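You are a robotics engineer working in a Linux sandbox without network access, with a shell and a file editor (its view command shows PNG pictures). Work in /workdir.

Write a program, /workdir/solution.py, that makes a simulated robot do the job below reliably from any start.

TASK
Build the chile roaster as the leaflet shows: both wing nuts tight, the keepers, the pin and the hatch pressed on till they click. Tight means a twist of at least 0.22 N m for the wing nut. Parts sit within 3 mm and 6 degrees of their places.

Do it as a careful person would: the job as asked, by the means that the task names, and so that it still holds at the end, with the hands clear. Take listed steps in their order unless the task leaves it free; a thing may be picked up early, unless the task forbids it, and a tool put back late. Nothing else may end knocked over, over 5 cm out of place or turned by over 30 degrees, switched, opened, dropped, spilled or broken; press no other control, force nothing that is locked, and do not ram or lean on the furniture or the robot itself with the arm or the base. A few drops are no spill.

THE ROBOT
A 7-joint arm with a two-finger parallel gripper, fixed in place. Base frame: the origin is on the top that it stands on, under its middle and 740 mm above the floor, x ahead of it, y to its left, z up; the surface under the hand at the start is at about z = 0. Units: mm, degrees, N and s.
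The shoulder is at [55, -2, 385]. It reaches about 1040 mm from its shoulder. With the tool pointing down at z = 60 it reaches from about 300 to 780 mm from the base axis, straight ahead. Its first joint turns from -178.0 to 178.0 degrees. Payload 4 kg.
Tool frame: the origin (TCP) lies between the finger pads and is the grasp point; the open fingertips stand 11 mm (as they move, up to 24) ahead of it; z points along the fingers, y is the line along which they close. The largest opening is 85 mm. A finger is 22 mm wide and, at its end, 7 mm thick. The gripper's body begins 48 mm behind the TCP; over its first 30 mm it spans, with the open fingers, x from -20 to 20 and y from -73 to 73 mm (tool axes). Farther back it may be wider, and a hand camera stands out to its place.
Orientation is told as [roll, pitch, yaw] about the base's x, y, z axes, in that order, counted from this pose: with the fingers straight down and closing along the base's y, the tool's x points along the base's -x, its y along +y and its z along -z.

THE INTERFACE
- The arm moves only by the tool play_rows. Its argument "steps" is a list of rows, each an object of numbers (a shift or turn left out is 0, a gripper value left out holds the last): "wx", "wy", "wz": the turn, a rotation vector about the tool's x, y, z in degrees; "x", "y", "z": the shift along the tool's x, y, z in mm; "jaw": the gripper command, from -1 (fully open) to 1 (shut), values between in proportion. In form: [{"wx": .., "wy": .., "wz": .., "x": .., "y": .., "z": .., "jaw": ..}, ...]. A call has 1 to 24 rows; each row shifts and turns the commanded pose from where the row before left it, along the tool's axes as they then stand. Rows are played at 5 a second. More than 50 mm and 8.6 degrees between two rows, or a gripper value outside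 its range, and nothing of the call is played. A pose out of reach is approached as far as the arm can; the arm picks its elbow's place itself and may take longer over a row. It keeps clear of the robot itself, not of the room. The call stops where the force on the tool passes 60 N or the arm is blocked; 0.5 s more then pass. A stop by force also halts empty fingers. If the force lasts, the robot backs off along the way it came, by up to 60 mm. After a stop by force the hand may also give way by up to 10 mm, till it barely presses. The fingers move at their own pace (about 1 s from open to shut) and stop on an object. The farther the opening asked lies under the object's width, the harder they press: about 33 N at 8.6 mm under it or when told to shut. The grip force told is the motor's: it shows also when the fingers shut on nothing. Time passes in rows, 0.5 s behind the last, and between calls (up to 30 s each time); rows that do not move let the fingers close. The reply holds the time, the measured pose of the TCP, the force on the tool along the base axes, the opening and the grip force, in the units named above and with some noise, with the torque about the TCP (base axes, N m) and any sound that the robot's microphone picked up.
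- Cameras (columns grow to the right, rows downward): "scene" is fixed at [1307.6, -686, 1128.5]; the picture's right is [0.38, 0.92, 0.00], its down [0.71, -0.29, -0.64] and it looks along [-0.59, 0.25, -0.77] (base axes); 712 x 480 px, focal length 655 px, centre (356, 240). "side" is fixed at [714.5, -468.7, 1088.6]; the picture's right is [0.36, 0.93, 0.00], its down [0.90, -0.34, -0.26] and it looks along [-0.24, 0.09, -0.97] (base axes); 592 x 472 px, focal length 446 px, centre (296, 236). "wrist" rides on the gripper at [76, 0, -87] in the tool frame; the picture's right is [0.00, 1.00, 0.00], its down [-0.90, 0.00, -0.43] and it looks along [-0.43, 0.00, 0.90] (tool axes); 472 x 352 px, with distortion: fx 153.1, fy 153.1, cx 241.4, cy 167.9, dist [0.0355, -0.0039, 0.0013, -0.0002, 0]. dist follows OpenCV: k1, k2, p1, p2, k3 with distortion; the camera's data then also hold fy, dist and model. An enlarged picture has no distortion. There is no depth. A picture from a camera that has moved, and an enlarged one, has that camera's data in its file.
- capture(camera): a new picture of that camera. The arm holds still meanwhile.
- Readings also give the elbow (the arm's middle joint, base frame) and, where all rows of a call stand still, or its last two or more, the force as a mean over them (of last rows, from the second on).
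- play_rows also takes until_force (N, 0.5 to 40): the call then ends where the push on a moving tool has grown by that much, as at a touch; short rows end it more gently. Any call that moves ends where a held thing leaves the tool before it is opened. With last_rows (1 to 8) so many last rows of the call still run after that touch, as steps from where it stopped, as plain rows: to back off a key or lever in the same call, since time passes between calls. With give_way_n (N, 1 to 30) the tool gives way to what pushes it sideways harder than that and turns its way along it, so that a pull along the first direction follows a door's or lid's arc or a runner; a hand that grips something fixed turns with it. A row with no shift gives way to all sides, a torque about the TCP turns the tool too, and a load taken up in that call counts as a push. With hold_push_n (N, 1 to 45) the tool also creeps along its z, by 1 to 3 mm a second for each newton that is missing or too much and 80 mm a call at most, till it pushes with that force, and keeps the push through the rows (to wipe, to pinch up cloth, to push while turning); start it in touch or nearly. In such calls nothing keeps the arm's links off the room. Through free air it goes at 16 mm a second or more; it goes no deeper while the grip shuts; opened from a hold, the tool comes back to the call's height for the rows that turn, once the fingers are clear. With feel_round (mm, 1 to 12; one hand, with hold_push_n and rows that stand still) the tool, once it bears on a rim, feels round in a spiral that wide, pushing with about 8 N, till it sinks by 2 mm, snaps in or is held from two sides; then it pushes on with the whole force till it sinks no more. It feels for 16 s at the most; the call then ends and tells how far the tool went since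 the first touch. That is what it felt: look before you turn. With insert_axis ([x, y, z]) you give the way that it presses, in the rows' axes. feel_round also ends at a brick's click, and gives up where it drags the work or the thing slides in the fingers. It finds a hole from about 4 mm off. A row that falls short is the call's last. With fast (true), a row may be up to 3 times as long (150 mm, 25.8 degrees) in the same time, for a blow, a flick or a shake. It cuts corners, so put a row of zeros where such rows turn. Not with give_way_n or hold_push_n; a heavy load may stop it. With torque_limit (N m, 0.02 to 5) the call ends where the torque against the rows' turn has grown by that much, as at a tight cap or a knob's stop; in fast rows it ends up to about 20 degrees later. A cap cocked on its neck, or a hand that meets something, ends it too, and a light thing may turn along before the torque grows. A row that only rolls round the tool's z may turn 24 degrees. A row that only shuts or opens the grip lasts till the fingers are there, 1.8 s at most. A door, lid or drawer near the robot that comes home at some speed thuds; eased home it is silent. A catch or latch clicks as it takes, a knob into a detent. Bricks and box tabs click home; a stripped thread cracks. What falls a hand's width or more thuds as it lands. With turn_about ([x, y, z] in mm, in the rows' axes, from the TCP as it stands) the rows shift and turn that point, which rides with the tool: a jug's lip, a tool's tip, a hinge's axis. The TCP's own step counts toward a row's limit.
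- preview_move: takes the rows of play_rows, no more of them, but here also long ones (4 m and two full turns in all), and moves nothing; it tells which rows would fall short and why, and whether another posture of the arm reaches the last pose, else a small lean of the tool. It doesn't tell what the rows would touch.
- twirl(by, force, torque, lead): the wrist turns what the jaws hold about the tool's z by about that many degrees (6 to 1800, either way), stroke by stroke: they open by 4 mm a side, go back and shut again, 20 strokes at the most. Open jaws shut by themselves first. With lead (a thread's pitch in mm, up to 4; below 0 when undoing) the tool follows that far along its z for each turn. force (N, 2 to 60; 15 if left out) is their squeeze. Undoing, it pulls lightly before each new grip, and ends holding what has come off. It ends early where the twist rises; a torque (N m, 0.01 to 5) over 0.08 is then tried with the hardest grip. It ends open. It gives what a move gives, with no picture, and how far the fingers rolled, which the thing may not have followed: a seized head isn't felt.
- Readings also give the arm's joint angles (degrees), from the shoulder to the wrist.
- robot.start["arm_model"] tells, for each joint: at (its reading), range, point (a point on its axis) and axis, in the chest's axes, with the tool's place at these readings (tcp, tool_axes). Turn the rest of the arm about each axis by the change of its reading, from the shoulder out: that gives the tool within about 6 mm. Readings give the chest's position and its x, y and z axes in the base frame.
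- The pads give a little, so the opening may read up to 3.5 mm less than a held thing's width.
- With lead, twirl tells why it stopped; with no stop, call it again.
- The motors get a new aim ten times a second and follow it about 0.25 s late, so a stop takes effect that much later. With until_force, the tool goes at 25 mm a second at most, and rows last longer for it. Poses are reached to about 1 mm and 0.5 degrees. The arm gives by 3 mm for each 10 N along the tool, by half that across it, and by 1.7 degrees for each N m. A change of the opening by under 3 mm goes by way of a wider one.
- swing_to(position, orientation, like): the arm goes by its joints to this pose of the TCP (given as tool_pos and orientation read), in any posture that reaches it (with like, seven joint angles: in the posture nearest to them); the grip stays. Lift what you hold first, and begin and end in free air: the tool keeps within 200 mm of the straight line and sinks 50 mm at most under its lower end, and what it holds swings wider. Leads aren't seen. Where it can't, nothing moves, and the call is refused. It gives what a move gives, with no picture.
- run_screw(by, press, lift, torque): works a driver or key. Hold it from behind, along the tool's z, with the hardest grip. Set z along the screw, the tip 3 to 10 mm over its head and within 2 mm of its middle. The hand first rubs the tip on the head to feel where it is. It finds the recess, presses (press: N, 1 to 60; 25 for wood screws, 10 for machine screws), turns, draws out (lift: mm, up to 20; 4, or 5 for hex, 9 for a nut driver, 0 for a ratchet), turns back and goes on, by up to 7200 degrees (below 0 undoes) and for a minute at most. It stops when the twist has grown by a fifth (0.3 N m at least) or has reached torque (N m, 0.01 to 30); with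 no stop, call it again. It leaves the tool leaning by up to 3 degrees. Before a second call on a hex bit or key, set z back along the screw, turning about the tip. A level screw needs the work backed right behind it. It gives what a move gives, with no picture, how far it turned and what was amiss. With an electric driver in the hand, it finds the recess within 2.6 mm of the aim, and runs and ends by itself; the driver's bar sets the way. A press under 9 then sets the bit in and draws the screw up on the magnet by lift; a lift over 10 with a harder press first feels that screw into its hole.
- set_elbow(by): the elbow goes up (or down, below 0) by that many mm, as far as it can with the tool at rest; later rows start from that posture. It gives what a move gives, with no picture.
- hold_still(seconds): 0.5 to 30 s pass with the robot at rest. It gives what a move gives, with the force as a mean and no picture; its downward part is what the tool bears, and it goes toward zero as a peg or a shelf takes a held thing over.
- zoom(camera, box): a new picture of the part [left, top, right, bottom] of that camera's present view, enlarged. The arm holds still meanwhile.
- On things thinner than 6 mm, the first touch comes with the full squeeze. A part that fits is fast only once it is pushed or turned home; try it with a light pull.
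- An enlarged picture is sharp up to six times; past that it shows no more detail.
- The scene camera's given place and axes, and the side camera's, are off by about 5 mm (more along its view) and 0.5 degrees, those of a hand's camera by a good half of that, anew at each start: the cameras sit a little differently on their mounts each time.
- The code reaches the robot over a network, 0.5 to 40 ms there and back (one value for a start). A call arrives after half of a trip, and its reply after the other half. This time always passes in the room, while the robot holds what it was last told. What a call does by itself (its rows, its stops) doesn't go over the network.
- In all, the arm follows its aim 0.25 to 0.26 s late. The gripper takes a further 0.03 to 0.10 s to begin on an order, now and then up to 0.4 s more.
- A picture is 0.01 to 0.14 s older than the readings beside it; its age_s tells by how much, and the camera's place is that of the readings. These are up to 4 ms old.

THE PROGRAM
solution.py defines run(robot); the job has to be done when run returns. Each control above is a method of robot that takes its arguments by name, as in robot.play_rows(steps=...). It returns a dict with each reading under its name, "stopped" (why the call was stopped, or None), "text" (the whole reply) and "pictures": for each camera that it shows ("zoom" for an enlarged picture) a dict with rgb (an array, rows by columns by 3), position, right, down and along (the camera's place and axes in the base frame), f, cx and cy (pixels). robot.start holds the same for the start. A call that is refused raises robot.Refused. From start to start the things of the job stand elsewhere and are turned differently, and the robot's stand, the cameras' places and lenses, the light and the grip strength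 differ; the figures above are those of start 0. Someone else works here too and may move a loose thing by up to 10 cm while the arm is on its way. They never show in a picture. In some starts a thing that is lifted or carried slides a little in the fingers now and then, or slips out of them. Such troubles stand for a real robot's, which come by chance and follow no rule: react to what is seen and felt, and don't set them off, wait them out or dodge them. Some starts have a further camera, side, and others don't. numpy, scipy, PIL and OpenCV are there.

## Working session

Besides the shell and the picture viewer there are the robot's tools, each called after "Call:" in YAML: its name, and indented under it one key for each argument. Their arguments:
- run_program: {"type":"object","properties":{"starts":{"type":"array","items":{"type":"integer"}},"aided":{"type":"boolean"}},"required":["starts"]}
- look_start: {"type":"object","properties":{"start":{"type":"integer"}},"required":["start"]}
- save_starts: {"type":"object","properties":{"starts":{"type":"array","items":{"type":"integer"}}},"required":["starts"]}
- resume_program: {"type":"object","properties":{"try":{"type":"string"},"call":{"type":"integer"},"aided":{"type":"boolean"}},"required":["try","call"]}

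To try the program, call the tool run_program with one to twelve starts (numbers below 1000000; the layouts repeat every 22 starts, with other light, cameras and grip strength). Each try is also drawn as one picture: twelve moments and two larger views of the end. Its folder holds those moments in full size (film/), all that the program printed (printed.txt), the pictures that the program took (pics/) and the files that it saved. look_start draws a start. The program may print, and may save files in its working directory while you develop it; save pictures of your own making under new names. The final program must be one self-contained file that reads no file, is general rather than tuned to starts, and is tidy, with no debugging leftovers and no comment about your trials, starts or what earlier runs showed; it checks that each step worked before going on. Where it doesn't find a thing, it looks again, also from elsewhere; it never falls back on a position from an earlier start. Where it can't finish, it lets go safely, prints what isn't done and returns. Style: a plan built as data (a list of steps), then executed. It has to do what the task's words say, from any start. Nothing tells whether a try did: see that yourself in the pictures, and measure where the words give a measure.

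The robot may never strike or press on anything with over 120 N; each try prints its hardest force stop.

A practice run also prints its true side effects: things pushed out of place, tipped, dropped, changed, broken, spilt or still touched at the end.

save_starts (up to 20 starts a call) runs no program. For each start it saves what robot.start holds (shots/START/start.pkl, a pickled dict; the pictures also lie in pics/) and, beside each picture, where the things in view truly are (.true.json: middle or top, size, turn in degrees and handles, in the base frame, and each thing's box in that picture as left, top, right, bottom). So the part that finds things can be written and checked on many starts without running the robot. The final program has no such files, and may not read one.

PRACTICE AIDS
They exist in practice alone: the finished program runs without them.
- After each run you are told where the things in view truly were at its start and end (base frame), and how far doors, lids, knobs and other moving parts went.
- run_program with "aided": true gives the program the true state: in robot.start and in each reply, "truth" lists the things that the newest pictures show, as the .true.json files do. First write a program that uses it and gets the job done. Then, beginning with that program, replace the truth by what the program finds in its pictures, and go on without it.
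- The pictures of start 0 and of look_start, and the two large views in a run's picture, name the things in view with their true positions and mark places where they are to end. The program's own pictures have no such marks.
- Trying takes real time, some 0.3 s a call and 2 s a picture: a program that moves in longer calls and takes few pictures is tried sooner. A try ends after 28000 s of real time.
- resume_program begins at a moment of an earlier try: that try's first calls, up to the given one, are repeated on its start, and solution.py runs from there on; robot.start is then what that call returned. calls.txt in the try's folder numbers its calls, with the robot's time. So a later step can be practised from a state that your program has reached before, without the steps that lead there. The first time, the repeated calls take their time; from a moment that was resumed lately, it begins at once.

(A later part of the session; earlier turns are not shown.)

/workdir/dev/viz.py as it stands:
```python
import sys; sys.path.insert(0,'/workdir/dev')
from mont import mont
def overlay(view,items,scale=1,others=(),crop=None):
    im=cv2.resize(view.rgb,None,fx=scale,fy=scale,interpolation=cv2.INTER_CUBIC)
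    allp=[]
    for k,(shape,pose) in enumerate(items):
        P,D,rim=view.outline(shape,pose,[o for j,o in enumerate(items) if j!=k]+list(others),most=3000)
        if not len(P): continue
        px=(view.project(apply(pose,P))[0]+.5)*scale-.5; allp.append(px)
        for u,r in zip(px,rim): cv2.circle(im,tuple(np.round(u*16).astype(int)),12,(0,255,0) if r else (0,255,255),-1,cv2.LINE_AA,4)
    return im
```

```bash
cd /workdir && cat src/j_plan.py src/i_nut.py && cat dev/core.py dev/hooks.py
```

```text
# ----------------------------------------------------------------------------
# The plan, in the leaflet's order. Left and right are as the leaflet shows them.
# ----------------------------------------------------------------------------


@dataclass(eq=False)
class TakeStock:
    name: str

    def do(self, fitter):
        fitter.survey.begin()
        fitter.parts[self.name] = fitter.cell.one("base")


@dataclass(eq=False)
class Fit:
    """Puts a part at its place in the host's frame, going in by stroke. twins: turns about its z that fit alike."""
    name: str
    kind: str
    host: str
    place: np.ndarray
    stroke: float
    twins: tuple = (0,)
    along: np.ndarray = field(default_factory=lambda: -Z)
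    click: bool = False
    slides: bool = False

    def do(self, fitter):
        fitter.mount(self)


@dataclass(eq=False)
class Tighten:
    name: str
    nut: str

    def do(self, fitter):
        nut = fitter.parts.pop(self.nut)
        try:
            NutJob(fitter, nut).run()
        finally:
            if nut in fitter.cell.things:
                fitter.parts[self.nut] = nut
        fitter.parts[self.name] = nut


ON_FOOT = SEAT @ shift(0, 0, THREAD) @ turn(Z, 10)
ON_FORK = shift(FORK_X - STUD_X, 0, KEEPER_Z - PLATE_TOP)
PLAN = [
    TakeStock("base"),
    Fit("left upright", "upright", "base", turn(Z, 180) @ shift(STUD_X, 0, PLATE_TOP), 18),
    Fit("right upright", "upright", "base", shift(STUD_X, 0, PLATE_TOP), 18),
    Fit("left wing nut", "nut", "left upright", ON_FOOT, 8, (0, 180)),
    Tighten("tightening the left wing nut", "left wing nut"),
    Fit("right wing nut", "nut", "right upright", ON_FOOT, 8, (0, 180)),
    Tighten("tightening the right wing nut", "right wing nut"),
    Fit("flame spreader", "spreader", "base", shift(0, 0, PLATE_TOP), 12, (0, 180)),
    Fit("drum", "drum", "base", shift(0, 0, AXLE_Z), 25),
    Fit("left keeper", "keeper", "left upright", ON_FORK, 12, (0, 180), click=True),
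    Fit("right keeper", "keeper", "right upright", ON_FORK, 12, (0, 180), click=True),
    Fit("crank", "crank", "drum", shift(HUB_X, 0, 0), 35, along=-X, slides=True),
    Fit("linch pin", "pin", "drum", shift(HOLE_X, 0, -9.9), 15, range(0, 360, 30), click=True),
    Fit("hatch", "hatch", "drum", shift(0, 0, 38.9), 8, (0, 180), click=True),
]


def run(robot):
    fitter, setbacks, troubled = begin(robot), collections.Counter(), False
    while todo := [step for step in PLAN if step.name not in fitter.parts]:
        step = todo[0]
        if setbacks[step.name] >= 8 or sum(setbacks.values()) >= 30:
            break
        try:
            if troubled and fitter.parts:
                fitter.recover()
            save(fitter, step.name)
            step.do(fitter)
            troubled = False
        except (Setback, robot.Refused) as trouble:
            print(f"{step.name}: {trouble}")
            note("SETBACK", step.name, trouble)
            setbacks[step.name] += 1
            troubled = True
    with contextlib.suppress(Setback, robot.Refused):
        if fitter.parts:
            fitter.empty_hand()
    print("Not done: " + ", ".join(step.name for step in todo) if todo else "The roaster is built.")


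# ----------------------------------------------------------------------------
# Wing nuts. The upright leaves no room to twirl the hand, so the nut goes down
# by short strokes, each with the hold that suits the way its wings stand.
# ----------------------------------------------------------------------------

PITCH, THREAD = 1.0, 6.0
SEAT = shift(0, 0, FOOT_TOP - PLATE_TOP)     # of a nut on its upright
SNUG, FIRM, TIGHT = 0.13, 0.27, 0.31         # N m
HUB_LAG = 23.0               # the wings trail a hold on the hub by this angle
LIFT = 21.0


@dataclass(eq=False)
class Hold:
    """pose: the tool in the nut's frame. gain: how far the nut turns beyond the hand. bears: the twist that it can give."""
    pose: np.ndarray
    opening: float
    cost: float
    gain: float
    bears: float
    press: float = 0.0

    def at(self, angle):
        """The tool over the seat. The weak hold on one wing leans out as it nears the upright."""
        lean = 0 if self.bears > SNUG else np.clip(abs(angle) - 52, 0, 42)
        return turn(Z, angle) @ turn_about((14, 0, 17.5), Y, lean) @ self.pose


def make_holds():
    """Holds on one wing, pressing on both wings, on hub and wing, and across the wings so that shutting turns the nut."""
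    holds = []
    for side in (0, 180):
        def tips(lag, out, up, lean, width):
            return turn(Z, -lag) @ shift(out, 0, up) @ turn(Y, lean) @ turn(Z, side) @ DOWN @ shift(0, 0, -tip_reach(width))

        holds.append(Hold(tips(0, 19.8, 11, 0, 3), 13, 0, 0, SNUG))
        holds.append(Hold(tips(0, 10, 12.9, 0, 3), 13, 8, -16, TIGHT, press=10))
        for lean, out, up in ((0, 8, 3), (8, 8, 3.7), (15, 8, 4.8), (22, 7, 6), (30, 5, 7.4)):
            holds.append(Hold(tips(15, out, up, lean, 14), 24, lean / 3, -10, TIGHT if lean > 10 else FIRM))
        for lean, (lag, opening) in itertools.product((0, 8, 15, 22), ((86, 43), (77, 43), (66, 42), (54, 39), (40, 33))):
            gain = (lag - HUB_LAG) * (lag < 80)
            holds.append(Hold(tips(lag, 0, 4.5 + lean / 10, lean, 14), opening, lean / 2 + max(0, lag - 66), gain, FIRM))
    return holds


HOLDS = make_holds()


class NutJob:
    """Runs down and tightens one nut. failures counts the strokes of each hold that left it short of tight."""

    def __init__(self, fitter, nut):
        self.cell, self.arm, self.eyes, self.nut = fitter.cell, fitter.arm, fitter.eyes, nut
        self.roll_at, self.failures = functools.cache(self.roll_at), collections.Counter()

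    @property
    def seat(self):
        return self.nut.host.pose @ SEAT

    def height(self, pose):
        return np.clip((inverse(self.seat) @ pose)[2, 3], 0, THREAD + 1)

    def angle(self, pose):
        """How far this pose is turned about the stud."""
        pose = inverse(self.seat) @ pose
        return np.degrees(np.arctan2(-pose[0, 1], pose[1, 1]))

    def look(self):
        """Finds the build and the way the wings stand; returns whether the nut was seen."""
        eyes, nut, bodies = self.eyes, self.nut, []
        views = [eyes.zoom("wrist", apply(self.seat, box((-30, 22), (-36, 36), (0, 25))), 0)]
        eyes.refit_build(views)
        for extra in range(0, 180, 15):
            bodies.append(Body(nut.shape, nut.pose @ turn(Z, extra), (0.1, 0.1, 10, 0.25, 0.25, 1)))
            fit(bodies[-1:], views, self.cell.scenery(nut), reach=3)
            if bodies[-1].support > 0.85:
                break
        body = max(bodies, key=lambda body: body.support)
        trace("nut", [body], views, [nut.pose])
        if body.support > 0.6:
            nut.pose = self.seat @ shift(0, 0, self.height(blend(nut.pose, body.pose, 0.25))) @ turn(Z, self.angle(body.pose))
        return body.support > 0.6

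    def find_nut(self):
        self.eyes.come_to_see(self.nut)
        if not self.look() and not any(self.eyes.go_and_see(self.nut, distance) and self.look() for distance in (190, 260)):
            self.cell.things.remove(self.nut)
            raise Setback("the nut isn't seen on its stud")

    def roll_at(self, hold, angle):
        """The hand's roll with this hold on the nut at this angle; None if there is no room."""
        tool = self.seat @ hold.at(angle)
        opened = hand_at(hold.opening)
        if self.cell.can_reach(tool) and self.cell.can_reach(shift(0, 0, LIFT + THREAD) @ tool):
            if self.cell.room([(opened, tool), (opened, shift(0, 0, LIFT) @ tool)], 1.5, [self.nut]) >= 1.5:
                return roll(posture(tool))
        return None

    def best_stroke(self, snug):
        """The hold that turns the nut farthest, or a snug one hardest, with the angles where its stroke starts and ends."""
        options = []
        for hold, start in itertools.product(HOLDS, wrap(self.angle(self.nut.pose) + np.array([0, 180]))):
            end = first = 4 * int(np.ceil(start / 4 - 0.35))
            if (hold.bears == SNUG if snug else hold.press) or self.roll_at(hold, first) is None:
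                continue
            while self.roll_at(hold, end - 4) is not None and abs(self.roll_at(hold, end - 4) - self.roll_at(hold, end)) < 60:
                end -= 4
            if start - end > 5:
                worth = start - end + hold.gain
                if snug:
                    worth = min(start - end + min(0, hold.gain), 35) + 18 * (hold.bears == TIGHT) - 12 * self.failures[hold]
                detour = abs(self.roll_at(hold, first) - roll(self.arm.joints)) / (40 if snug else 12)
                options.append((worth - hold.cost - detour, hold, start, end))
        if not options:
            raise Setback("there is no room to turn the nut")
        return max(options, key=lambda option: option[0])[1:]

    def twist(self):
        return (self.arm.torque + cross(self.arm.pose[:3, 3] - self.seat[:3, 3], self.arm.force) / 1000)[2]

    def wrench(self, hold, path, angle, end):
        """Turns a snug nut on in small steps while the hold lasts; returns the angle reached and the twist there."""
        arm, twists = self.arm, [SNUG] * 3
        while (hold.press or arm.width > 11) and angle - 3 >= end and np.mean(twists[-3:]) < TIGHT:
            angle -= 3
            arm.follow([path(angle)], rest=2)
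            twists.append(self.twist())
            note("  ", angle, twists[-1], arm.width, arm.force)
        for _ in range(4):
            arm.follow([arm.aim])
            twists.append(self.twist())
        return angle, np.mean(twists[-5:])

    def stroke(self, hold, start, end):
        """Turns the nut until it is tight or the stroke ends; returns the twist that it took, if it is snug."""
        arm, nut = self.arm, self.nut
        level = self.seat @ shift(0, 0, self.height(nut.pose))

        def path(angle, up=-hold.press):
            return shift(0, 0, up) @ level @ hold.at(angle)

        def arc(first, last, stride, *up):
            return thinned([path(angle, *up) for angle in np.linspace(first, last, 90)], stride)

        if abs(arm.width - hold.opening) > 3:
            arm.open(hold.opening)
        self.cell.travel(path(start, LIFT), rest=1)
        angle, twist = start, 0.0
        if arm.line(path(start, 0), 5, until_force=6):
            widths = [*np.arange(hold.opening - 5, 6, -5), 0, 0]
            shutting = [path(start - 0.2 * i, 0) for i in range(1, len(widths) + 1)]
            pressing = [path(start - 0.2 * len(widths), -depth) for depth in np.arange(2, hold.press + 1, 2)]
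            arm.follow(shutting + pressing + arc(start - 0.2 * len(widths), end, 8.2), widths=widths, torque_limit=SNUG)
            angle = start - 120 + wrap(self.angle(arm.pose) - self.angle(path(start)) + 120)
            note("stroke", HOLDS.index(hold), start, end, "to", angle, "w", arm.width, arm.force, "q3", arm.joints[2], arm.stopped and arm.stopped[:50])
            if "torque" in (arm.stopped or ""):
                angle, twist = self.wrench(hold, path, angle, end) if hold.bears > SNUG else (angle, SNUG)
                note("twist", twist)
            turned = start - angle + hold.gain * np.clip((36 - arm.width) / 21, 0, 1) ** 0.5
            nut.pose = level @ shift(0, 0, -turned / 360 * PITCH) @ turn(Z, start - turned)
            self.total += turned
            if hold.press:
                arm.line(path(angle + 6, 0), 3)
            arm.open(min(hold.opening, arm.width + 10))
        else:
            note("landed", arm.force)
        square = start - ((self.angle(path(start)) + 90) % 180 - 90)
        back = np.clip(square if hold.bears > SNUG else 0, angle, start)
        arm.follow([path(angle, LIFT / 2), path(angle, LIFT), path(angle, LIFT), *arc(angle, back, 16, LIFT)], fast=True)
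        return twist

    def run(self):
        snug, seen, self.total = False, False, 0
        for _ in range(70):
            if snug or not seen:
                self.find_nut()
                note("nut at", self.angle(self.nut.pose), self.height(self.nut.pose), "total", self.total)
            hold, start, end = self.best_stroke(snug)
            twist = self.stroke(hold, start, end)
            if twist >= FIRM:
                return
            self.failures[hold] += snug
            snug, seen = twist > 0.6 * SNUG, hold.bears == SNUG
        raise Setback("the nut doesn't get tight")
import os; os.environ['OMP_NUM_THREADS']='1'; os.environ['OPENBLAS_NUM_THREADS']='1'
import resource,glob,pickle,sys,time
sys.path.insert(0,'/workdir/dev')
for _f in sorted(glob.glob('/workdir/src/*.py')): exec(compile(open(_f).read(),_f,'exec'))
exec(open('/workdir/dev/viz.py').read())
np.set_printoptions(precision=1,suppress=True,linewidth=170)
exec(open('/workdir/dev/hooks.py').read())
import json,re
_N=[0]; _F=[None]; LOG=[sys.stdout]
def note(*a):
    f=_F[0]; t=f.arm.reply['time'] if f else 0
    def r(x):
        if isinstance(x,(float,np.floating)): return f'{x:.2f}'.rstrip('0').rstrip('.')
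        if isinstance(x,np.ndarray): return '['+' '.join(r(float(v)) for v in x.ravel())+']'
        if isinstance(x,(tuple,list)): return '('+' '.join(r(v) for v in x)+')'
        return str(x)[:110]
    print(f'{t:.0f}',*[r(x) for x in a],flush=True,file=LOG[0])
def trace(tag,bodies,views,before):
    _N[0]+=1
    if _F[0] is None: return
    for b,p in list(zip(bodies,before))[:1]:
        note(f'fit{_N[0]}',tag,'d',b.axes.T@(apply(b.pose,b.shape.middle)-apply(p,b.shape.middle)),'r',b.axes.T@rotvec(b.pose@inverse(p)),'sup',b.support,b.samples)
    ims=[overlay(v,[p for b in bodies for p in b.parts]) for v in views]
    if ims: mont(ims,f'fit{_N[0]:03d}.jpg',len(ims),(472,352),False)
KIND={'roaster base':'base','roaster upright':'upright','flame spreader':'spreader','mesh drum':'drum','crank':'crank','wing nut':'nut','axle keeper':'keeper','drum hatch':'hatch','linch pin':'pin','crank holder':'holder','chile roaster leaflet':'leaflet'}
def true_things(T):
    out=[]
    for t in T:
        k=KIND[t['name']]; c=np.array(t['centre'],float); R=turn(Z,t['yaw']); sh=SHAPES[k]
        if k=='leaflet': P=placed(R,(c[0],c[1],0))@shift(0,-96,0)
        elif k=='pin' and t['tilt']>170: P=placed(R@turn(X,180),(c[0],c[1],37.2))
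        elif k=='pin' and t['tilt']>20: P=shift(c)@R@turn(X,t['tilt'])@shift(0,0,-18.6)
        elif k=='crank' and t['tilt']>20: P=shift(c)@R@turn(X,t['tilt'])@shift(-sh.middle)
        elif k=='crank': P=shift(c)@R@shift(-sh.middle)
        else: P=placed(R,(c[0],c[1],0))@shift(-sh.middle[0],0,-sh.low[2] if k!='base' else 0)
        out.append(Thing(k,P))
    return out
def seed(f,robot):
    """things from the saved truth of the layout whose base is nearest"""
    from truth import truth
    tp=np.array(robot.start['tool_pos'])
    s=min(range(20),key=lambda s:norm(np.array(pickle.load(open(f'/workdir/shots/{s}/start.pkl','rb'))['tool_pos'])-tp))
    T=truth(s)
    if not any('leaflet' in t['name'] for t in T): T+= [LEAF[s]] if s in LEAF else []
    f.cell.things+=true_things(T); f.layout=s
    b=f.cell.one('base'); b.host=f.cell.one("stand")
    if f.cell.every('leaflet') and f.cell.one('leaflet').pose[:3,0]@b.pose[:3,0]<0: b.pose=b.pose@turn(Z,180)
    f.parts['base']=b; f.cell.table=ConvexHull(np.vstack([t.middle[:2] for t in f.cell.things])).equations
    note('layout',s,sorted(t.kind for t in f.cell.things))
LEAF={}
def save(f,tag):
    c=f.cell; ix=lambda t:None if t is None or t not in c.things else c.things.index(t)
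    if c.held or not f.parts: return
    pickle.dump(dict(things=[(t.kind,t.pose,ix(t.host)) for t in c.things],fix={k:x.fix for k,x in f.eyes.cameras.items()},start=f.first,aim=f.arm.aim,tag=tag,
        pos=f.arm.reply['tool_pos'],table=c.table,parts={k:ix(t) for k,t in f.parts.items()}),open(f"ck_{f.arm.reply['time']:.1f}.pkl",'wb'))
    note('CHECKPOINT',tag,f.arm.reply['time'],'cpu',round(time.process_time()),'rss',resource.getrusage(resource.RUSAGE_SELF).ru_maxrss//1024)
def restore(f,d):
    T=f.cell.things=[Thing(k,p) for k,p,_ in d['things']]
    for t,(_,_,h) in zip(T,d['things']): t.host=None if h is None else T[h]
    for k,x in d['fix'].items(): f.eyes.cameras[k].fix=x
    f.parts={k:T[i] for k,i in d['parts'].items()}; f.cell.table=d['table']; f.first=d['start']; f.tag=d['tag']
def begin(robot):
    st=robot.start; LOG[0]=open('log.txt','w')
    if st['time']==0:
        f=Fitter(robot); _F[0]=f; f.first=st; f.tag=None; return f
    c=[pickle.load(open(p,'rb')) for p in sorted(glob.glob(f"/workdir/runs/*/ck_*.pkl")) if abs(float(p.split('ck_')[1][:-4])-st['time'])<8]
    d=min(c[::-1],key=lambda d:round(norm(np.array(d['pos'])-st['tool_pos'])))
    robot.start=d['start']; f=Fitter(robot); _F[0]=f; f.arm.take(st,d['aim']); restore(f,d)
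    note('RESUMED',d['tag']); return f
DBG=[]
def keep_views(views):
    mont([overlay(v,_F[0].cell.scenery()[1:]) for v in views],'survey.jpg',2,(1000,700),False)
    names={id(c):n for n,c in _F[0].eyes.cameras.items()}
    pickle.dump([dict(name=names[id(v.camera)],rgb=cv2.imencode('.png',v.rgb)[1],given=v.given,f=v.f,centre=v.centre,fix=v.camera.fix,blockers=[p for s,p in v.blockers]) for v in views],open('views.pkl','wb'))
```

```bash
cd /workdir && cat src/a_geometry.py src/b_models.py
```

```text
import collections
import contextlib
import functools
import heapq
import itertools
import re
from dataclasses import dataclass, field, replace

import cv2
import numpy as np
from scipy.spatial import ConvexHull
from scipy.spatial.transform import Rotation

cv2.setNumThreads(1)

# ----------------------------------------------------------------------------
# Frames: a pose is a 4 x 4 matrix; lengths are in mm and angles in degrees.
# ----------------------------------------------------------------------------

X, Y, Z = np.eye(3)
ORIGIN = np.eye(4)


def shift(*p):
    T = ORIGIN.copy()
    T[:3, 3] = np.ravel(p)
    return T


def turn(axis, angle=1.0):
    T = ORIGIN.copy()
    T[:3, :3] = cv2.Rodrigues(np.radians(np.asarray(axis, float) * angle))[0]
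    return T


def turn_about(point, axis, angle=1.0):
    return shift(point) @ turn(axis, angle) @ shift(-np.asarray(point, float))


def inverse(T):
    U = ORIGIN.copy()
    U[:3, :3] = T[:3, :3].T
    U[:3, 3] = -T[:3, :3].T @ T[:3, 3]
    return U


def apply(T, points):
    return np.asarray(points, float) @ T[:3, :3].T + T[:3, 3]


def rotvec(T):
    return Rotation.from_matrix(T[:3, :3]).as_rotvec(degrees=True)


def norm(v):
    return np.sqrt(np.einsum("...i,...i", v, v))


def cross(a, b):
    (ax, ay, az), (bx, by, bz) = np.transpose(a), np.transpose(b)
    return np.array([ay * bz - az * by, az * bx - ax * bz, ax * by - ay * bx]).T


def unit(v):
    return v / np.maximum(norm(v), 1e-9)[..., None]


def angle_between(a, b):
    return np.degrees(np.arccos(np.clip(np.dot(unit(a), unit(b)), -1, 1)))


def wrap(angle):
    return (angle + 180) % 360 - 180


def frame(y, z, origin=(0, 0, 0)):
    """The pose with this z axis and, as nearly as can be, this y axis."""
    T, z = shift(origin), unit(np.asarray(z, float))
    x = unit(cross(y, z))
    T[:3, :3] = np.array([x, cross(z, x), z]).T
    return T


def placed(T, position):
    """The pose T, moved without turning to the given position."""
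    return shift(np.asarray(position, float) - T[:3, 3]) @ T


def blend(A, B, t):
    """The pose a share t of the way from A to B."""
    return placed(A @ turn(rotvec(inverse(A) @ B), t), (1 - t) * A[:3, 3] + t * B[:3, 3])


def apart(A, B):
    """The distance and the angle between two poses."""
    return norm(A[:3, 3] - B[:3, 3]), norm(rotvec(inverse(A) @ B))


def evenly(items, count):
    return items[np.linspace(0, len(items) - 1, count).astype(int)]


def thinned(poses, angle):
    """The fewest of these poses after the first that lie no more than this angle apart."""
    kept = [poses[0]]
    for pose, following in zip(poses[1:], poses[2:]):
        if apart(kept[-1], following)[1] > angle:
            kept.append(pose)
    return [*kept[1:], poses[-1]]


# ----------------------------------------------------------------------------
# Shapes: unions of convex pieces, with the edges that a camera can see.
# ----------------------------------------------------------------------------


def box(x, y, z):
    return np.array(list(itertools.product(x, y, z)), float)


def prism(outline, axis, span):
    """A convex outline drawn out along the axis with this index."""
    return np.array([np.insert(np.array(p, float), axis, h) for h in span for p in outline])


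def circle(radius, centre=(0, 0), n=16):
    a = (np.arange(n) + 0.5) * 2 * np.pi / n
    return np.c_[np.cos(a), np.sin(a)] * radius + centre


def lathe(profile, axis, centre=(0, 0), n=16):
    """A turned piece from (place along the axis, radius) pairs."""
    return np.vstack([prism(circle(r, centre, n), axis, [h]) for h, r in profile])


def rounded(half_x, half_y, radius):
    ring = circle(radius, n=24)
    return ring + np.sign(ring) * (half_x - radius, half_y - radius)


def mirrored(outline):
    return [(-a, b) for a, b in outline]


class Shape:
    """pieces: (material, corners) pairs; marks: (closed line, normal of its face) pairs."""

    def __init__(self, pieces, marks=(), step=2.5):
        self.pieces = pieces
        self.corners = np.vstack([corners for _, corners in pieces])
        self.low, self.high = self.corners.min(0), self.corners.max(0)
        self.middle, self.radius = (self.low + self.high) / 2, norm(self.high - self.low) / 2
        self.marks, self.step = marks, step
        self.hulls = [ConvexHull(corners) for _, corners in pieces]
        planes = [np.unique(hull.equations.round(4) + 0.0, axis=0) for hull in self.hulls]
        self.planes = np.vstack(planes).astype(np.float32)
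        self.first = np.cumsum([0] + [len(p) for p in planes[:-1]])

    def distance(self, points):
        """A lower bound of each point's distance from the shape, negative inside."""
        height = self.planes[:, :3] @ points.T.astype(np.float32) + self.planes[:, 3:]
        return np.maximum.reduceat(height, self.first).min(0)

    def hides(self, points, eye, slack=0.25):
        """Whether the shape lies between each point and the eye."""
        here = self.planes[:, :3] @ points.T.astype(np.float32) + self.planes[:, 3:] + slack
        there = self.planes[:, :3] @ eye.astype(np.float32)[:, None] + self.planes[:, 3:] + slack
        t = here / np.where(here == there, 1e-9, here - there)
        enter = np.where(here > 0, np.where(there > 0, 2, t), 0)
        leave = np.where((here <= 0) & (there > 0), t, 1)
        return (np.maximum.reduceat(enter, self.first) < np.minimum.reduceat(leave, self.first)).any(0)

    def edges(self):
        """Samples along all edges: point, direction, both face normals, whether sharp, and whether a fine detail."""
        lines = []
        for hull in self.hulls:
            sharp_from = 25 if len(hull.points) < 24 else 60
            for face, others in enumerate(hull.neighbors):
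                for k, other in enumerate(others):
                    n1, n2 = hull.equations[[face, other], :3]
                    if other > face and n1 @ n2 < 0.9995:
                        a, b = hull.points[np.delete(hull.simplices[face], k)]
                        lines.append((a, b, n1, n2, angle_between(n1, n2) > sharp_from, False))
        for line, normal in self.marks:
            fine = np.ptp(line, axis=0).max() < self.radius / 5
            lines += [(a, b, normal, normal, True, fine) for a, b in zip(line, np.roll(line, 1, 0))]
        a, b, n1, n2, sharp, fine = map(np.array, zip(*lines))
        count = np.maximum(1, norm(b - a) // self.step).astype(int)
        i = np.repeat(np.arange(len(a)), count)
        t = np.concatenate([(np.arange(n) + 0.5) / n for n in count])[:, None]
        P, D, n1, n2, sharp = a[i] + t * (b - a)[i], unit(b - a)[i], n1[i], n2[i], sharp[i]
        is_mark = (n1 == n2).all(1)
        side = cross(D, n1)
        inside = sum(self.distance(P + u * n1 + v * side) < 0 for u, v in circle(0.4, n=12))
        seam = (inside == 6) & (np.sum(n1 * n2, 1) < 0.9) | (inside > 10)
        keep = is_mark | ~seam
        return P[keep], D[keep], n1[keep], n2[keep], sharp[keep], fine[i][keep]

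    def facing(self, eye):
        """The numbers of the edge samples that face the eye, and which of all samples are on a rim."""
        P, D, n1, n2, sharp, _ = self.edges
        front1, front2 = np.sum((eye - P) * n1, 1) > 0, np.sum((eye - P) * n2, 1) > 0
        i = np.flatnonzero((front1 != front2) | (sharp & front1))
        return i[norm(cross(D[i], unit(P[i] - eye))) > 0.25], front1 != front2

    def skin(self):
        """Samples over the outer faces: point, normal and material."""
        rng, parts = np.random.default_rng(0), []
        cell = max(self.step, np.sqrt(sum(hull.area for hull in self.hulls) / 900))
        for (material, _), hull in zip(self.pieces, self.hulls):
            corners = hull.points[hull.simplices]
            area = norm(cross(corners[:, 1] - corners[:, 0], corners[:, 2] - corners[:, 0]))
            i = rng.choice(len(area), int(hull.area / cell ** 2) + 4, p=area / area.sum())
            P = np.einsum("nk,nkd->nd", rng.dirichlet((1, 1, 1), len(i)), corners[i])
            parts.append((P, hull.equations[i, :3], np.full(len(i), material)))
        P, N, material = (np.concatenate(column) for column in zip(*parts))
        keep = self.distance(P + 0.3 * N) > 0
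        return P[keep], N[keep], material[keep]

    def cloud(self):
        """Points on corners and edges, where a first touch comes."""
        points = np.vstack([self.corners, self.edges[0]])
        return points[np.unique(points // (1.5 * self.step), axis=0, return_index=True)[1]]


def gap(one, pose, other, other_pose, within):
    """The distance between two placed shapes, if it is under within."""
    least, relative = within, inverse(other_pose) @ pose
    for a, b, T in ((one, other, relative), (other, one, inverse(relative))):
        points = T[:3, :3] @ a.cloud.T + T[:3, 3:]
        near = np.abs(points - b.middle[:, None]) < (b.high - b.middle + within)[:, None]
        near = near[0] & near[1] & near[2]
        if near.any():
            least = min(least, b.distance(points[:, near].T).min())
    return least


# ----------------------------------------------------------------------------
# The parts of the kit, what stands near them, and the robot's own outline.
# ----------------------------------------------------------------------------

PLATE_TOP = 14.0     # upper face of the base
STUD_X = 126.0       # studs, from the middle of the base
STUD_TOP = 31.5
FOOT_TOP = 19.0      # upper face of an upright's foot on the base
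FORK_X = 93.0
FORK_TOP = 126.0
KEEPER_Z = 120.0     # lower face of a keeper on its fork
AXLE_Z = 110.0
HUB_X = 105.0        # inner face of the crank's hub on the axle
HOLE_X = 129.2       # the pin's hole in the axle
AXLE_END = 139.0


def flat(outline, height):
    return prism(outline, 2, [height]), Z


def make_base():
    pieces = [("dark", prism(rounded(155, 70, 15), 2, (10.2, PLATE_TOP)))]
    for s in (-1, 1):
        pieces.append(("steel", lathe([(14, 2.9), (30.5, 2.9), (STUD_TOP, 2.1)], 2, (s * STUD_X, 0), 12)))
        pieces.append(("steel", lathe([(14, 2.9), (35.8, 2.9), (38.2, 2.1)], 2, (s * 64, 0), 12)))
        for t in (-1, 1):
            pieces.append(("steel", lathe([(14, 2.4), (19, 2.4), (22.3, 1.6)], 2, (s * 110, t * 30), 12)))
    return Shape(pieces, [flat(rounded(52.1, 18.1, 12.6), PLATE_TOP)], 4)


def make_upright():
    """Origin: under the stud's hole. The foot points along x."""
    plate = (-35.9, -30.1)
    leg = [(45, 4.8), (16.9, 87.3), (0, 87.3), (0, 82.8), (32.9, 4.8)]
    prong = [(16.9, 87.3), (16.9, 112), (8.3, 112), (4.7, 104), (4.7, 87.3)]
    pieces = [box((-35.9, 20), (-45, 45), (0, 4.8)), box(plate, (-35, 35), (4.8, 17.5)), box(plate, (-16.9, 16.9), (74, 92))]
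    pieces += [prism(outline, 0, plate) for outline in (leg, mirrored(leg), prong, mirrored(prong))]
    holes = [flat(circle(r, centre), 4.8) for r, centre in ((3.6, (0, 0)), (3, (-16, 30)), (3, (-16, -30)))]
    return Shape([("red", piece) for piece in pieces], holes)


def make_nut():
    wing = [(6.6, 3), (11.7, 4.1), (17.8, 12), (17.9, 20.5), (16.8, 22), (12, 22), (6.1, 12.3)]
    pieces = [lathe([(0, 7.6), (12.2, 6.4)], 2, n=20)] + [prism(w, 1, (-1.6, 1.6)) for w in (wing, mirrored(wing))]
    bore = [flat(circle(3.4), 12.2), (prism(circle(3.4), 2, [0]), -Z)]
    return Shape([("steel", piece) for piece in pieces], bore, 1.2)


def make_spreader():
    pieces = [box((-74.9, 74.9), (-26.9, 26.9), (13.9, 16))]
    pieces += [box((-74.9, 74.9), (s * 26.9, s * 24.8), (0, 13.9)) for s in (-1, 1)]
    holes = [circle(3.9, (s * 64, 0), 8) for s in (-1, 1)]
    holes += [circle(3, (12 * i, 14 * j), 8) for i in range(-4, 5) for j in (-1, 0, 1)]
    marks = [flat(hole, 16) for hole in holes] + [(prism(hole, 2, [13.9]), -Z) for hole in holes]
    return Shape([("tan", piece) for piece in pieces], marks, 3)


def make_drum():
    """Origin: the middle of the cage. The square end of the axle points along x."""
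    hexagon = [(52.7 * np.cos(a), 52.7 * np.sin(a)) for a in np.radians(np.arange(0, 360, 60))]
    square = np.vstack([box((103, 135), (-4.1, 4.1), (-4.1, 4.1)), box([AXLE_END], (-3, 3), (-3, 3))])
    pieces = [("mesh", prism(hexagon, 0, (-65, 65))), ("steel", square)]
    for s in (-1, 1):
        pieces.append(("steel", lathe([(s * 65, 7.9), (s * 88.7, 7.9)], 0)))
        pieces.append(("steel", lathe([(s * 88.7, 3.9), (s * 103.5, 3.9)], 0)))
    opening = [(-52.4, -19.1), (52.4, -19.1), (52.4, 19.1), (-52.4, 19.1)]
    return Shape(pieces, [flat(opening, 45.7), flat(circle(2.2, (HOLE_X, 0), 12), 4.1)], 3)


def make_crank():
    """Origin: the hub's inner face. The handle points along x and the arm hangs along -z."""
    bore = [(-5, -5), (5, -5), (5, 5), (-5, 5)]
    handle = [(14.8, 5.8), (22.2, 9.2), (59.2, 9.2), (64, 8.3), (65.5, 6.3)]
    return Shape([("dark", lathe([(0, 10.1), (1, 11.1), (14, 11.1), (15, 10.1)], 0, n=20)),
                  ("dark", box((9.9, 14.8), (-6.8, 6.8), (-56.7, -8))),
                  ("wood", lathe(handle, 0, (0, -50), 20))],
                 [(prism(bore, 0, [0]), -X), (prism(bore, 0, [15]), X)], 2)


def make_pin():
    """Origin: the tip. The head is up."""
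    return Shape([("steel", lathe([(0, 1.1), (1.5, 1.7), (14, 1.7)], 2, n=12)),
                  ("gold", lathe([(14, 4.8), (15, 4.8), (17, 3.4)], 2)),
                  ("gold", lathe([(17, 3.4), (22.5, 3.4)], 2)),
                  ("gold", lathe([(22.5, 3.4), (26.2, 6.9), (35.7, 6.9), (37.2, 6)], 2, n=20))], step=1.2)


def make_hatch():
    return Shape([("steel", box((-57.9, 57.9), (-23.7, 23.7), (6.8, 8.3))),
                  ("steel", box((-51, 51), (-18, 18), (0, 6.8))),
                  ("dark", lathe([(8.3, 4.9), (14, 4.9)], 2)),
                  ("wood", lathe([(14, 7), (16.2, 10), (28.2, 10), (30.1, 8.5)], 2, n=20))])


def make_holder():
    pieces = [box((-35, 35), (-45, 45), (0, 11)), box((-34.7, -21.2), (8.2, 31.8), (11, 92)),
              lathe([(-21.2, 4.2), (13.8, 4.2)], 0, (20, 80)), box((6.2, 23.8), (-38.9, -21.2), (11, 28)),
              box((22.5, 34.9), (8.4, 31.6), (11, 19.3))]
    return Shape([("wood", piece) for piece in pieces], [flat(circle(2.2, (15, -30), 12), 28)])


def make_leaflet():
    """Origin: the middle of the lower edge. The printed side faces -y."""
    lean = shift(0, 0, 2) @ turn(X, 60)
    panels = [(-200 + 101 * i, 8 + 87.5 * j) for i in range(4) for j in (1, 2)] + [(-200, 8)]
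    frames = [[(x, y), (x + 101, y), (x + 101, y + 87.5), (x, y + 87.5)] for x, y in panels]
    frames.append([(-99, 8), (204, 8), (204, 95.5), (-99, 95.5)])
    marks = [(apply(lean, prism(np.array(frame) - (2, 0), 2, [0])), lean[:3, 2]) for frame in frames]
    return Shape([("paper", apply(lean, box((-210, 210), (0, 300), (-3, 0))))], marks, 8)


def tip_reach(width):
    """How far the fingertips stand ahead of the TCP at this opening."""
    return -33.3 + np.sqrt(57.4 ** 2 - (width / 2 - 5.7) ** 2)


@functools.lru_cache(64)
def make_hand(width, whole=True):
    """The gripper in the tool frame at this opening; whole adds the wrist and the cameras."""
    y, z = width / 2, tip_reach(width)
    swing = np.arctan2(36.8, 44.0) - np.arctan2(y - 5.7, z + 33.3) - 0.12
    knuckle = (30.6 + 31.7 * np.cos(swing), -83.5 + 31.7 * np.sin(swing))
    inner, outer = (y + 7.5, z - 44.5), (y + 25.5, z - 51)

    def link(a, b, half):
        return np.vstack([circle(6.3, a, 8), circle(6.3, b, 8)]), half

    finger = [([(y, z), (y + 7, z), (y + 7, z - 37.5), (y, z - 37.5)], 11),
              ([(y + 7, z - 4), (y + 12, z - 7), (y + 14.5, z - 39), (y + 7, z - 39)], 7.5),
              link(inner, outer, 13.5), link((13.2, -77.5), inner, 19.5),
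              link(knuckle, outer, 13.5), link((30.6, -83.5), knuckle, 10)]
    pieces = [prism(side, 0, (-half, half)) for outline, half in finger for side in (outline, mirrored(outline))]
    pieces.append(prism([(20, -63), (44, -86), (38, -104), *mirrored([(20, -63), (44, -86), (38, -104)])], 0, (-20, 20)))
    if whole:
        pieces += [lathe([(-100, 38), (-140, 39), (-310, 44)], 2, n=12), box((62, 96), (-14, 14), (-114, -81)),
                   box((30, 74), (-46, 46), (-190, -140)), box((-53, -30), (-15, 15), (-124, -83))]
    return Shape([("dark", piece) for piece in pieces], step=4)


SHAPES = {
    "base": make_base(), "upright": make_upright(), "nut": make_nut(), "spreader": make_spreader(),
    "drum": make_drum(), "keeper": Shape([("gold", box((-7.6, 7.6), (-21.7, 21.7), (0, 17)))], step=1.5),
    "crank": make_crank(), "pin": make_pin(), "hatch": make_hatch(), "holder": make_holder(),
    "leaflet": make_leaflet(),
    "stand": Shape([("dark", box((-86, 123), (-131, 210), (70, 101))), ("steel", lathe([(0, 105), (70, 105)], 2)),
                    ("dark", lathe([(101, 44), (120, 44)], 2, (-53, 170))),
                    ("dark", lathe([(120, 26), (900, 26)], 2, (-53, 170))),
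                    ("steel", lathe([(101, 48), (430, 48)], 2, (60, 0)))], step=8),
}
```

```bash
cd /workdir && cat src/d_arm.py src/e_cell.py
```

```text
# ----------------------------------------------------------------------------
# The arm: its postures, and the robot's controls told in poses.
# ----------------------------------------------------------------------------

SHOULDER = np.array([60.0, 0.0, 385.0])
UPPER_ARM, FOREARM, WRIST = 420.8, 314.4, 309.5
DOWN = np.diag([-1.0, 1.0, -1.0, 1.0])
LINKS = [Shape([("steel", lathe([(start, 52), (length + 40, 52)], 2, n=8))], step=20)
         for start, length in ((0, UPPER_ARM), (-40, FOREARM))]
MAST_AZIMUTH = 84    # the upper arm keeps to this side of the mast on the stand


class Setback(Exception):
    """Something didn't go as planned; the step may be tried again."""


def link_poses(q):
    """The poses of the upper arm, the forearm and the tool at these joint angles."""
    upper = shift(SHOULDER) @ turn(Z, q[0]) @ turn(Y, q[1])
    fore = upper @ shift(0, 0, UPPER_ARM) @ turn(Z, -q[2]) @ turn(Y, q[3])
    wrist = fore @ shift(0, 0, FOREARM) @ turn(Z, -q[4]) @ turn(Y, q[5])
    return upper, fore, wrist @ turn(Z, 180 - q[6]) @ shift(0, 0, WRIST)


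def flipped(q):
    """The other posture of the wrist that gives the same pose."""
    return np.r_[q[:4], wrap(q[4] + 180), -q[5], wrap(q[6] + 180)]


def posture(tool):
    """Joint angles that reach this pose with the elbow as high as the mast allows, or None."""
    reach = apply(tool, (0, 0, -WRIST)) - SHOULDER
    span, line = norm(reach), unit(reach)
    if not 255 < span < 724 or norm(reach[:2]) < 200:
        return None
    along = (UPPER_ARM ** 2 - FOREARM ** 2 + span ** 2) / (2 * span)
    up = np.sqrt(UPPER_ARM ** 2 - along ** 2) * unit(Z - line * line[2])
    for swivel in range(0, 61, 6):
        elbow = along * line + apply(turn(line, swivel), up)
        q1, q2 = np.degrees(np.arctan2(elbow[1], elbow[0])), angle_between(elbow, Z)
        if q1 < MAST_AZIMUTH:
            break
    else:
        return None
    upper = turn(Z, q1) @ turn(Y, q2)
    fore = (reach - elbow) @ upper[:3, :3]
    q3, q4 = np.degrees(np.arctan2(-fore[1], fore[0])), angle_between(fore, Z)
    M = inverse(upper @ turn(Z, -q3) @ turn(Y, q4)) @ tool
    q5, q6 = -np.degrees(np.arctan2(M[1, 2], M[0, 2])), angle_between(M[:3, 2], Z)
    q7 = -np.degrees(np.arctan2(-M[2, 1], M[2, 0]))
    q = np.array([q1, q2, q3, q4, q5, q6, q7])
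    q = flipped(q) if abs(q5) > 110 else q
    return q if abs(q[5]) < 112 and abs(q[6]) < 166 else None


def roll(q):
    """How far the hand is rolled from the forearm."""
    return q[6] + q[4] * np.cos(np.radians(q[5]))


def jaw_for(width):
    return float(np.clip(1 - width / 42.5, -1, 1))


class Arm:
    """pose is the measured pose of the tool and aim the commanded one."""

    def __init__(self, robot):
        self.robot, self.sounds = robot, []
        self.take(robot.start)

    @property
    def is_empty(self):
        """Whether the fingers have shut on nothing."""
        return self.width < 1.5

    def take(self, reply, aim=None):
        self.reply, self.stopped = reply, reply["stopped"]
        self.pose = shift(reply["tool_pos"])
        self.pose[:3, :3] = Rotation.from_euler("xyz", reply["orientation"], degrees=True).as_matrix() @ DOWN[:3, :3]
        self.aim = self.pose if aim is None or self.stopped else aim
        self.joints, self.width = np.array(reply["joint angles"]), reply["width"]
        self.force = np.array(reply.get("mean force", reply["ft_force"]))
        self.torque = np.array(reply["wrist_torque"])
        self.sounds += [word for line in reply["text"].splitlines() if line.startswith("heard:") for word in re.findall("[a-z]+", line[6:])]

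    def follow(self, poses, rest=0, widths=(), **options):
        """Plays one row to each pose, the first ones with these openings; returns whether none was stopped."""
        poses, rows = [self.aim, *poses] + [poses[-1]] * rest, []
        for before, after in zip(poses, poses[1:]):
            step = inverse(before) @ after
            rows.append(dict(zip(("x", "y", "z", "wx", "wy", "wz"), np.r_[step[:3, 3], rotvec(step)].round(4).tolist())))
        for row, width in zip(rows, widths):
            row["jaw"] = jaw_for(width)
        for first in range(0, len(rows), 24):
            self.take(self.robot.play_rows(steps=rows[first:first + 24], **options), poses[:first + 25][-1])
            if self.stopped:
                return False
        return True

    def line(self, goal, stride=35.0, rest=0, **options):
        distance, angle = apart(self.aim, goal)
        count = int(max(distance / stride, angle / 8.2)) + 1
        return self.follow([blend(self.aim, goal, (i + 1) / count) for i in range(count)], rest, **options)

    def move(self, goal, stride=35.0, rest=0, **options):
        """A straight move that is expected to meet nothing."""
        if not self.line(goal, stride, rest, **options):
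            raise Setback(f"a move was stopped ({self.stopped})")

    def swing(self, goal, like):
        orientation = Rotation.from_matrix((goal @ DOWN)[:3, :3]).as_euler("xyz", degrees=True)
        try:
            self.take(self.robot.swing_to(position=goal[:3, 3].tolist(), orientation=orientation.tolist(),
                                          like=like.tolist()), goal)
        except self.robot.Refused:
            return False
        if self.stopped:
            raise Setback(f"a swing was stopped ({self.stopped})")
        return True

    def open(self, width):
        self.take(self.robot.play_rows(steps=[{"jaw": jaw_for(width)}]), self.aim)

    def shut(self):
        self.open(0)

    def press(self, way, force, rows=5, **options):
        """Pushes along way with this force."""
        axis = (way @ self.aim[:3, :3]).tolist()
        self.take(self.robot.play_rows(steps=[{"z": 0}] * rows, hold_push_n=force, insert_axis=axis, **options))

    def links(self):
        return list(zip(LINKS, link_poses(self.joints)))


# ----------------------------------------------------------------------------
# The work cell: where things are, what is free, and how the hand gets about.
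# ----------------------------------------------------------------------------

ALL_CLEAR = 135      # nothing of the kit stands this high on the table


@dataclass(eq=False)
class Thing:
    """host is what it is fitted to, if anything."""
    kind: str
    pose: np.ndarray
    host: object = None

    @property
    def shape(self):
        return SHAPES[self.kind]

    @property
    def middle(self):
        return apply(self.pose, self.shape.middle)

    @property
    def corners(self):
        return apply(self.pose, self.shape.corners)

    @property
    def lies_flat(self):
        """Whether it is in one of its usual rests on the table."""
        rests = FIRM_RESTS[self.kind] + OTHER_RESTS[self.kind]
        return any(norm(rest[2, :3] - self.pose[2, :3]) < 0.03 and abs(rest[2, 3] - self.pose[2, 3]) < 1.5 for rest in rests)


def lowest(shapes):
    return min(apply(pose, shape.corners)[:, 2].min() for shape, pose in shapes)


def hand_at(width, whole=True):
    return make_hand(int(np.clip(round(width), 0, 85)), whole)


class Cell:
    """held is the thing in the fingers and in_hand its pose in the tool frame."""

    def __init__(self, robot):
        self.robot, self.arm = robot, Arm(robot)
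        self.things = [Thing("stand", np.eye(4))]
        self.held, self.in_hand, self.table = None, None, None

    def every(self, kind):
        return [thing for thing in self.things if thing.kind == kind]

    def one(self, kind):
        return self.every(kind)[0]

    def scenery(self, *but):
        return [(thing.shape, thing.pose) for thing in self.things if thing not in but]

    def move(self, thing, pose):
        """Notes a new pose of a thing, and so of all that is fitted to it."""
        for other in self.things:
            if other.host is thing:
                self.move(other, pose @ inverse(thing.pose) @ other.pose)
        thing.pose = pose

    def moving(self, tool):
        """The shapes that go along with the tool."""
        shapes = [(hand_at(self.arm.width), tool)]
        return shapes + [(self.held.shape, tool @ self.in_hand)] if self.held else shapes

    def room(self, shapes, within, skip=()):
        """How near these shapes come to anything on the table, if nearer than within."""
        things = [thing for thing in self.things if thing is not self.held and thing not in skip]
        middles, radii = np.array([thing.middle for thing in things]), [thing.shape.radius for thing in things]
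        for shape, pose in shapes:
            for i in np.flatnonzero(shape.distance(apply(inverse(pose), middles)) - radii < within):
                within = gap(shape, pose, things[i].shape, things[i].pose, within)
                if within <= 0:
                    return within
        return within

    def note_table(self):
        """Notes what is known to be table top: all between the things that stand on it."""
        points = [thing.middle for thing in self.things]
        points += [corner for kind in ("base", "leaflet") for corner in self.one(kind).corners if corner[2] < 15]
        self.table = ConvexHull(np.array(points)[:, :2]).equations

    def spot_costs(self, thing, spots, margin=12):
        """How cramped, how near the table's edge and how hard to reach each of these places is for the thing."""
        inside = -(spots @ self.table[:, :2].T + self.table[:, 2]).max(1)
        points = np.c_[spots, np.full(len(spots), 12)]
        room = np.min([other.shape.distance(apply(inverse(other.pose), points)) for other in self.things if other is not thing], 0)
        cost = np.maximum(0, 70 + thing.shape.radius - room) / 25 + np.maximum(0, 60 - inside) / 25
        cost += ((norm(spots - SHOULDER[:2]) - 500) / 170) ** 2
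        return np.where((inside > margin) & (room > (thing.shape.high - thing.shape.low).min() / 2 + 10), cost, np.inf)

    def free_spots(self, thing, count=4):
        """The best places to put the thing down, well apart, each with its cost."""
        grid = np.mgrid[-200:800:20, -700:700:20].reshape(2, -1).T
        cost, spots = self.spot_costs(thing, grid), []
        while len(spots) < count and cost.min() < np.inf:
            spots.append((cost.min(), grid[cost.argmin()]))
            cost[norm(grid - spots[-1][1]) < 100] = np.inf
        return spots

    def behind(self, points):
        """How far the points reach into the unseen room behind the leaflet."""
        depths = apply(inverse(self.one("leaflet").pose), [SHOULDER, *points])[:, 1]
        return depths[1:].max() - max(depths[0] + 60, 110)

    def arm_is_free(self, q, allowance=0.0):
        fore = link_poses(q)[1]
        return self.behind([fore[:3, 3]]) < allowance and lowest([(LINKS[1], fore)]) > 20 and self.room([(LINKS[1], fore)], 12) >= 12

    def can_reach(self, tool):
        q = posture(tool)
        return q is not None and self.arm_is_free(q) and self.behind(apply(tool, [(0, 0, 0), (0, 0, -WRIST)])) < 0

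    def line_is_free(self, start, goal):
        """Whether a straight move keeps clear; at its ends it may be as near to things as they are."""
        distance, angle = apart(start, goal)
        ends = [self.room(self.moving(end), 12) for end in (start, goal)]
        for t in np.linspace(0, 1, int(distance / 9 + angle / 8) + 3)[1:-1]:
            margin = min(12, ends[0] + 0.05 * t * distance, ends[1] + 0.05 * (1 - t) * distance) - 1
            shapes = self.moving(blend(start, goal, t))
            if self.room(shapes, 12) < margin or lowest(shapes) < -1:
                return False
        return True

    def above(self, tool, level):
        """A pose within reach from which this one is a free straight move, with all over this level."""
        rise = max(0.0, level - lowest(self.moving(tool)))
        if rise == 0 and self.room(self.moving(tool), 22) >= 22:
            return tool
        outward = unit((tool[:3, 3] - SHOULDER) * (1, 1, 0))
        back = -tool[:3, 2] * (1, 1, 0)
        aside = cross(Z, outward)
        for offset in (0 * X, rise * back, 40 * outward, -40 * outward, 90 * outward, -90 * outward,
                       -60 * aside, 60 * aside, 90 * (outward - aside), -160 * outward, 160 * outward):
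            top = shift(offset + rise * Z) @ tool
            if self.can_reach(top) and self.room(self.moving(top), 22) >= 22 and self.line_is_free(tool, top):
                return top
        return None

    def come_out(self):
        """Where something stands over the hand or its load, moves them level until the way up is free."""
        here, options = self.arm.pose, []
        if self.above(here, ALL_CLEAR) is not None:
            return
        for offset in prism([point for radius in (30, 55, 80) for point in circle(radius, n=18)], 2, [0]):
            path = [shift(share * offset) @ here for share in np.linspace(0.15, 1, 7)]
            room = self.room([shape for tool in path for shape in self.moving(tool)], 8)
            if room > 2.5 and self.can_reach(path[-1]):
                options.append((norm(offset) / 40 - room, path[-1]))
        for _, tool in sorted(options, key=lambda option: option[0]):
            if self.above(tool, ALL_CLEAR) is not None:
                return self.arm.move(tool, 10, rest=1)

    def swing_is_free(self, path):
        allowance = max(0.0, self.behind([link_poses(path[0])[1][:3, 3]]) + 10)
        for q in path:
            shapes = self.moving(link_poses(q)[2])
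            if lowest(shapes) < 30 or self.room(shapes, 18) < 18 or not self.arm_is_free(q, allowance):
                return False
        return True

    def travel(self, goal, rest=2):
        """Takes the tool to the goal: straight if that is near and free, else up, across and down."""
        arm = self.arm
        distance, angle = apart(arm.pose, goal)
        if distance < 170 and angle < 125 and abs(arm.joints[2]) < 40 and self.line_is_free(arm.pose, goal):
            path = [arm.joints] + [posture(blend(arm.pose, goal, t)) for t in (0.25, 0.5, 0.75, 1)]
            if all(q is not None for q in path) and np.abs(np.diff([roll(q) for q in path])).max() < 75:
                return arm.move(goal, rest=rest)
        self.come_out()
        for level in range(ALL_CLEAR if distance > 150 else 55, 420, 40):
            here, there = self.above(arm.pose, level), self.above(goal, level)
            if here is None or there is None or posture(there) is None:
                continue
            first, last = posture(here), posture(there)
            if first is None or here is arm.pose:
                first = arm.joints
            first = min(first, flipped(first), key=lambda q: norm(q - arm.joints))
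            if self.swing_is_free(np.linspace(first, last, int(np.abs(last - first).max() / 5) + 2)):
                break
        else:
            raise Setback("there is no free way for the arm")
        if here is not arm.pose:
            arm.move(here)
        first = arm.joints
        for q in np.linspace(first, last, int(abs(last[0] - first[0]) / 50) + 2)[1:]:
            if not arm.swing(link_poses(q)[2], q):
                for step in np.linspace(first, q, int(np.abs(q - first).max() / 25) + 2)[1:]:
                    arm.move(link_poses(step)[2])
            first = q
        arm.move(goal, rest=rest)
```

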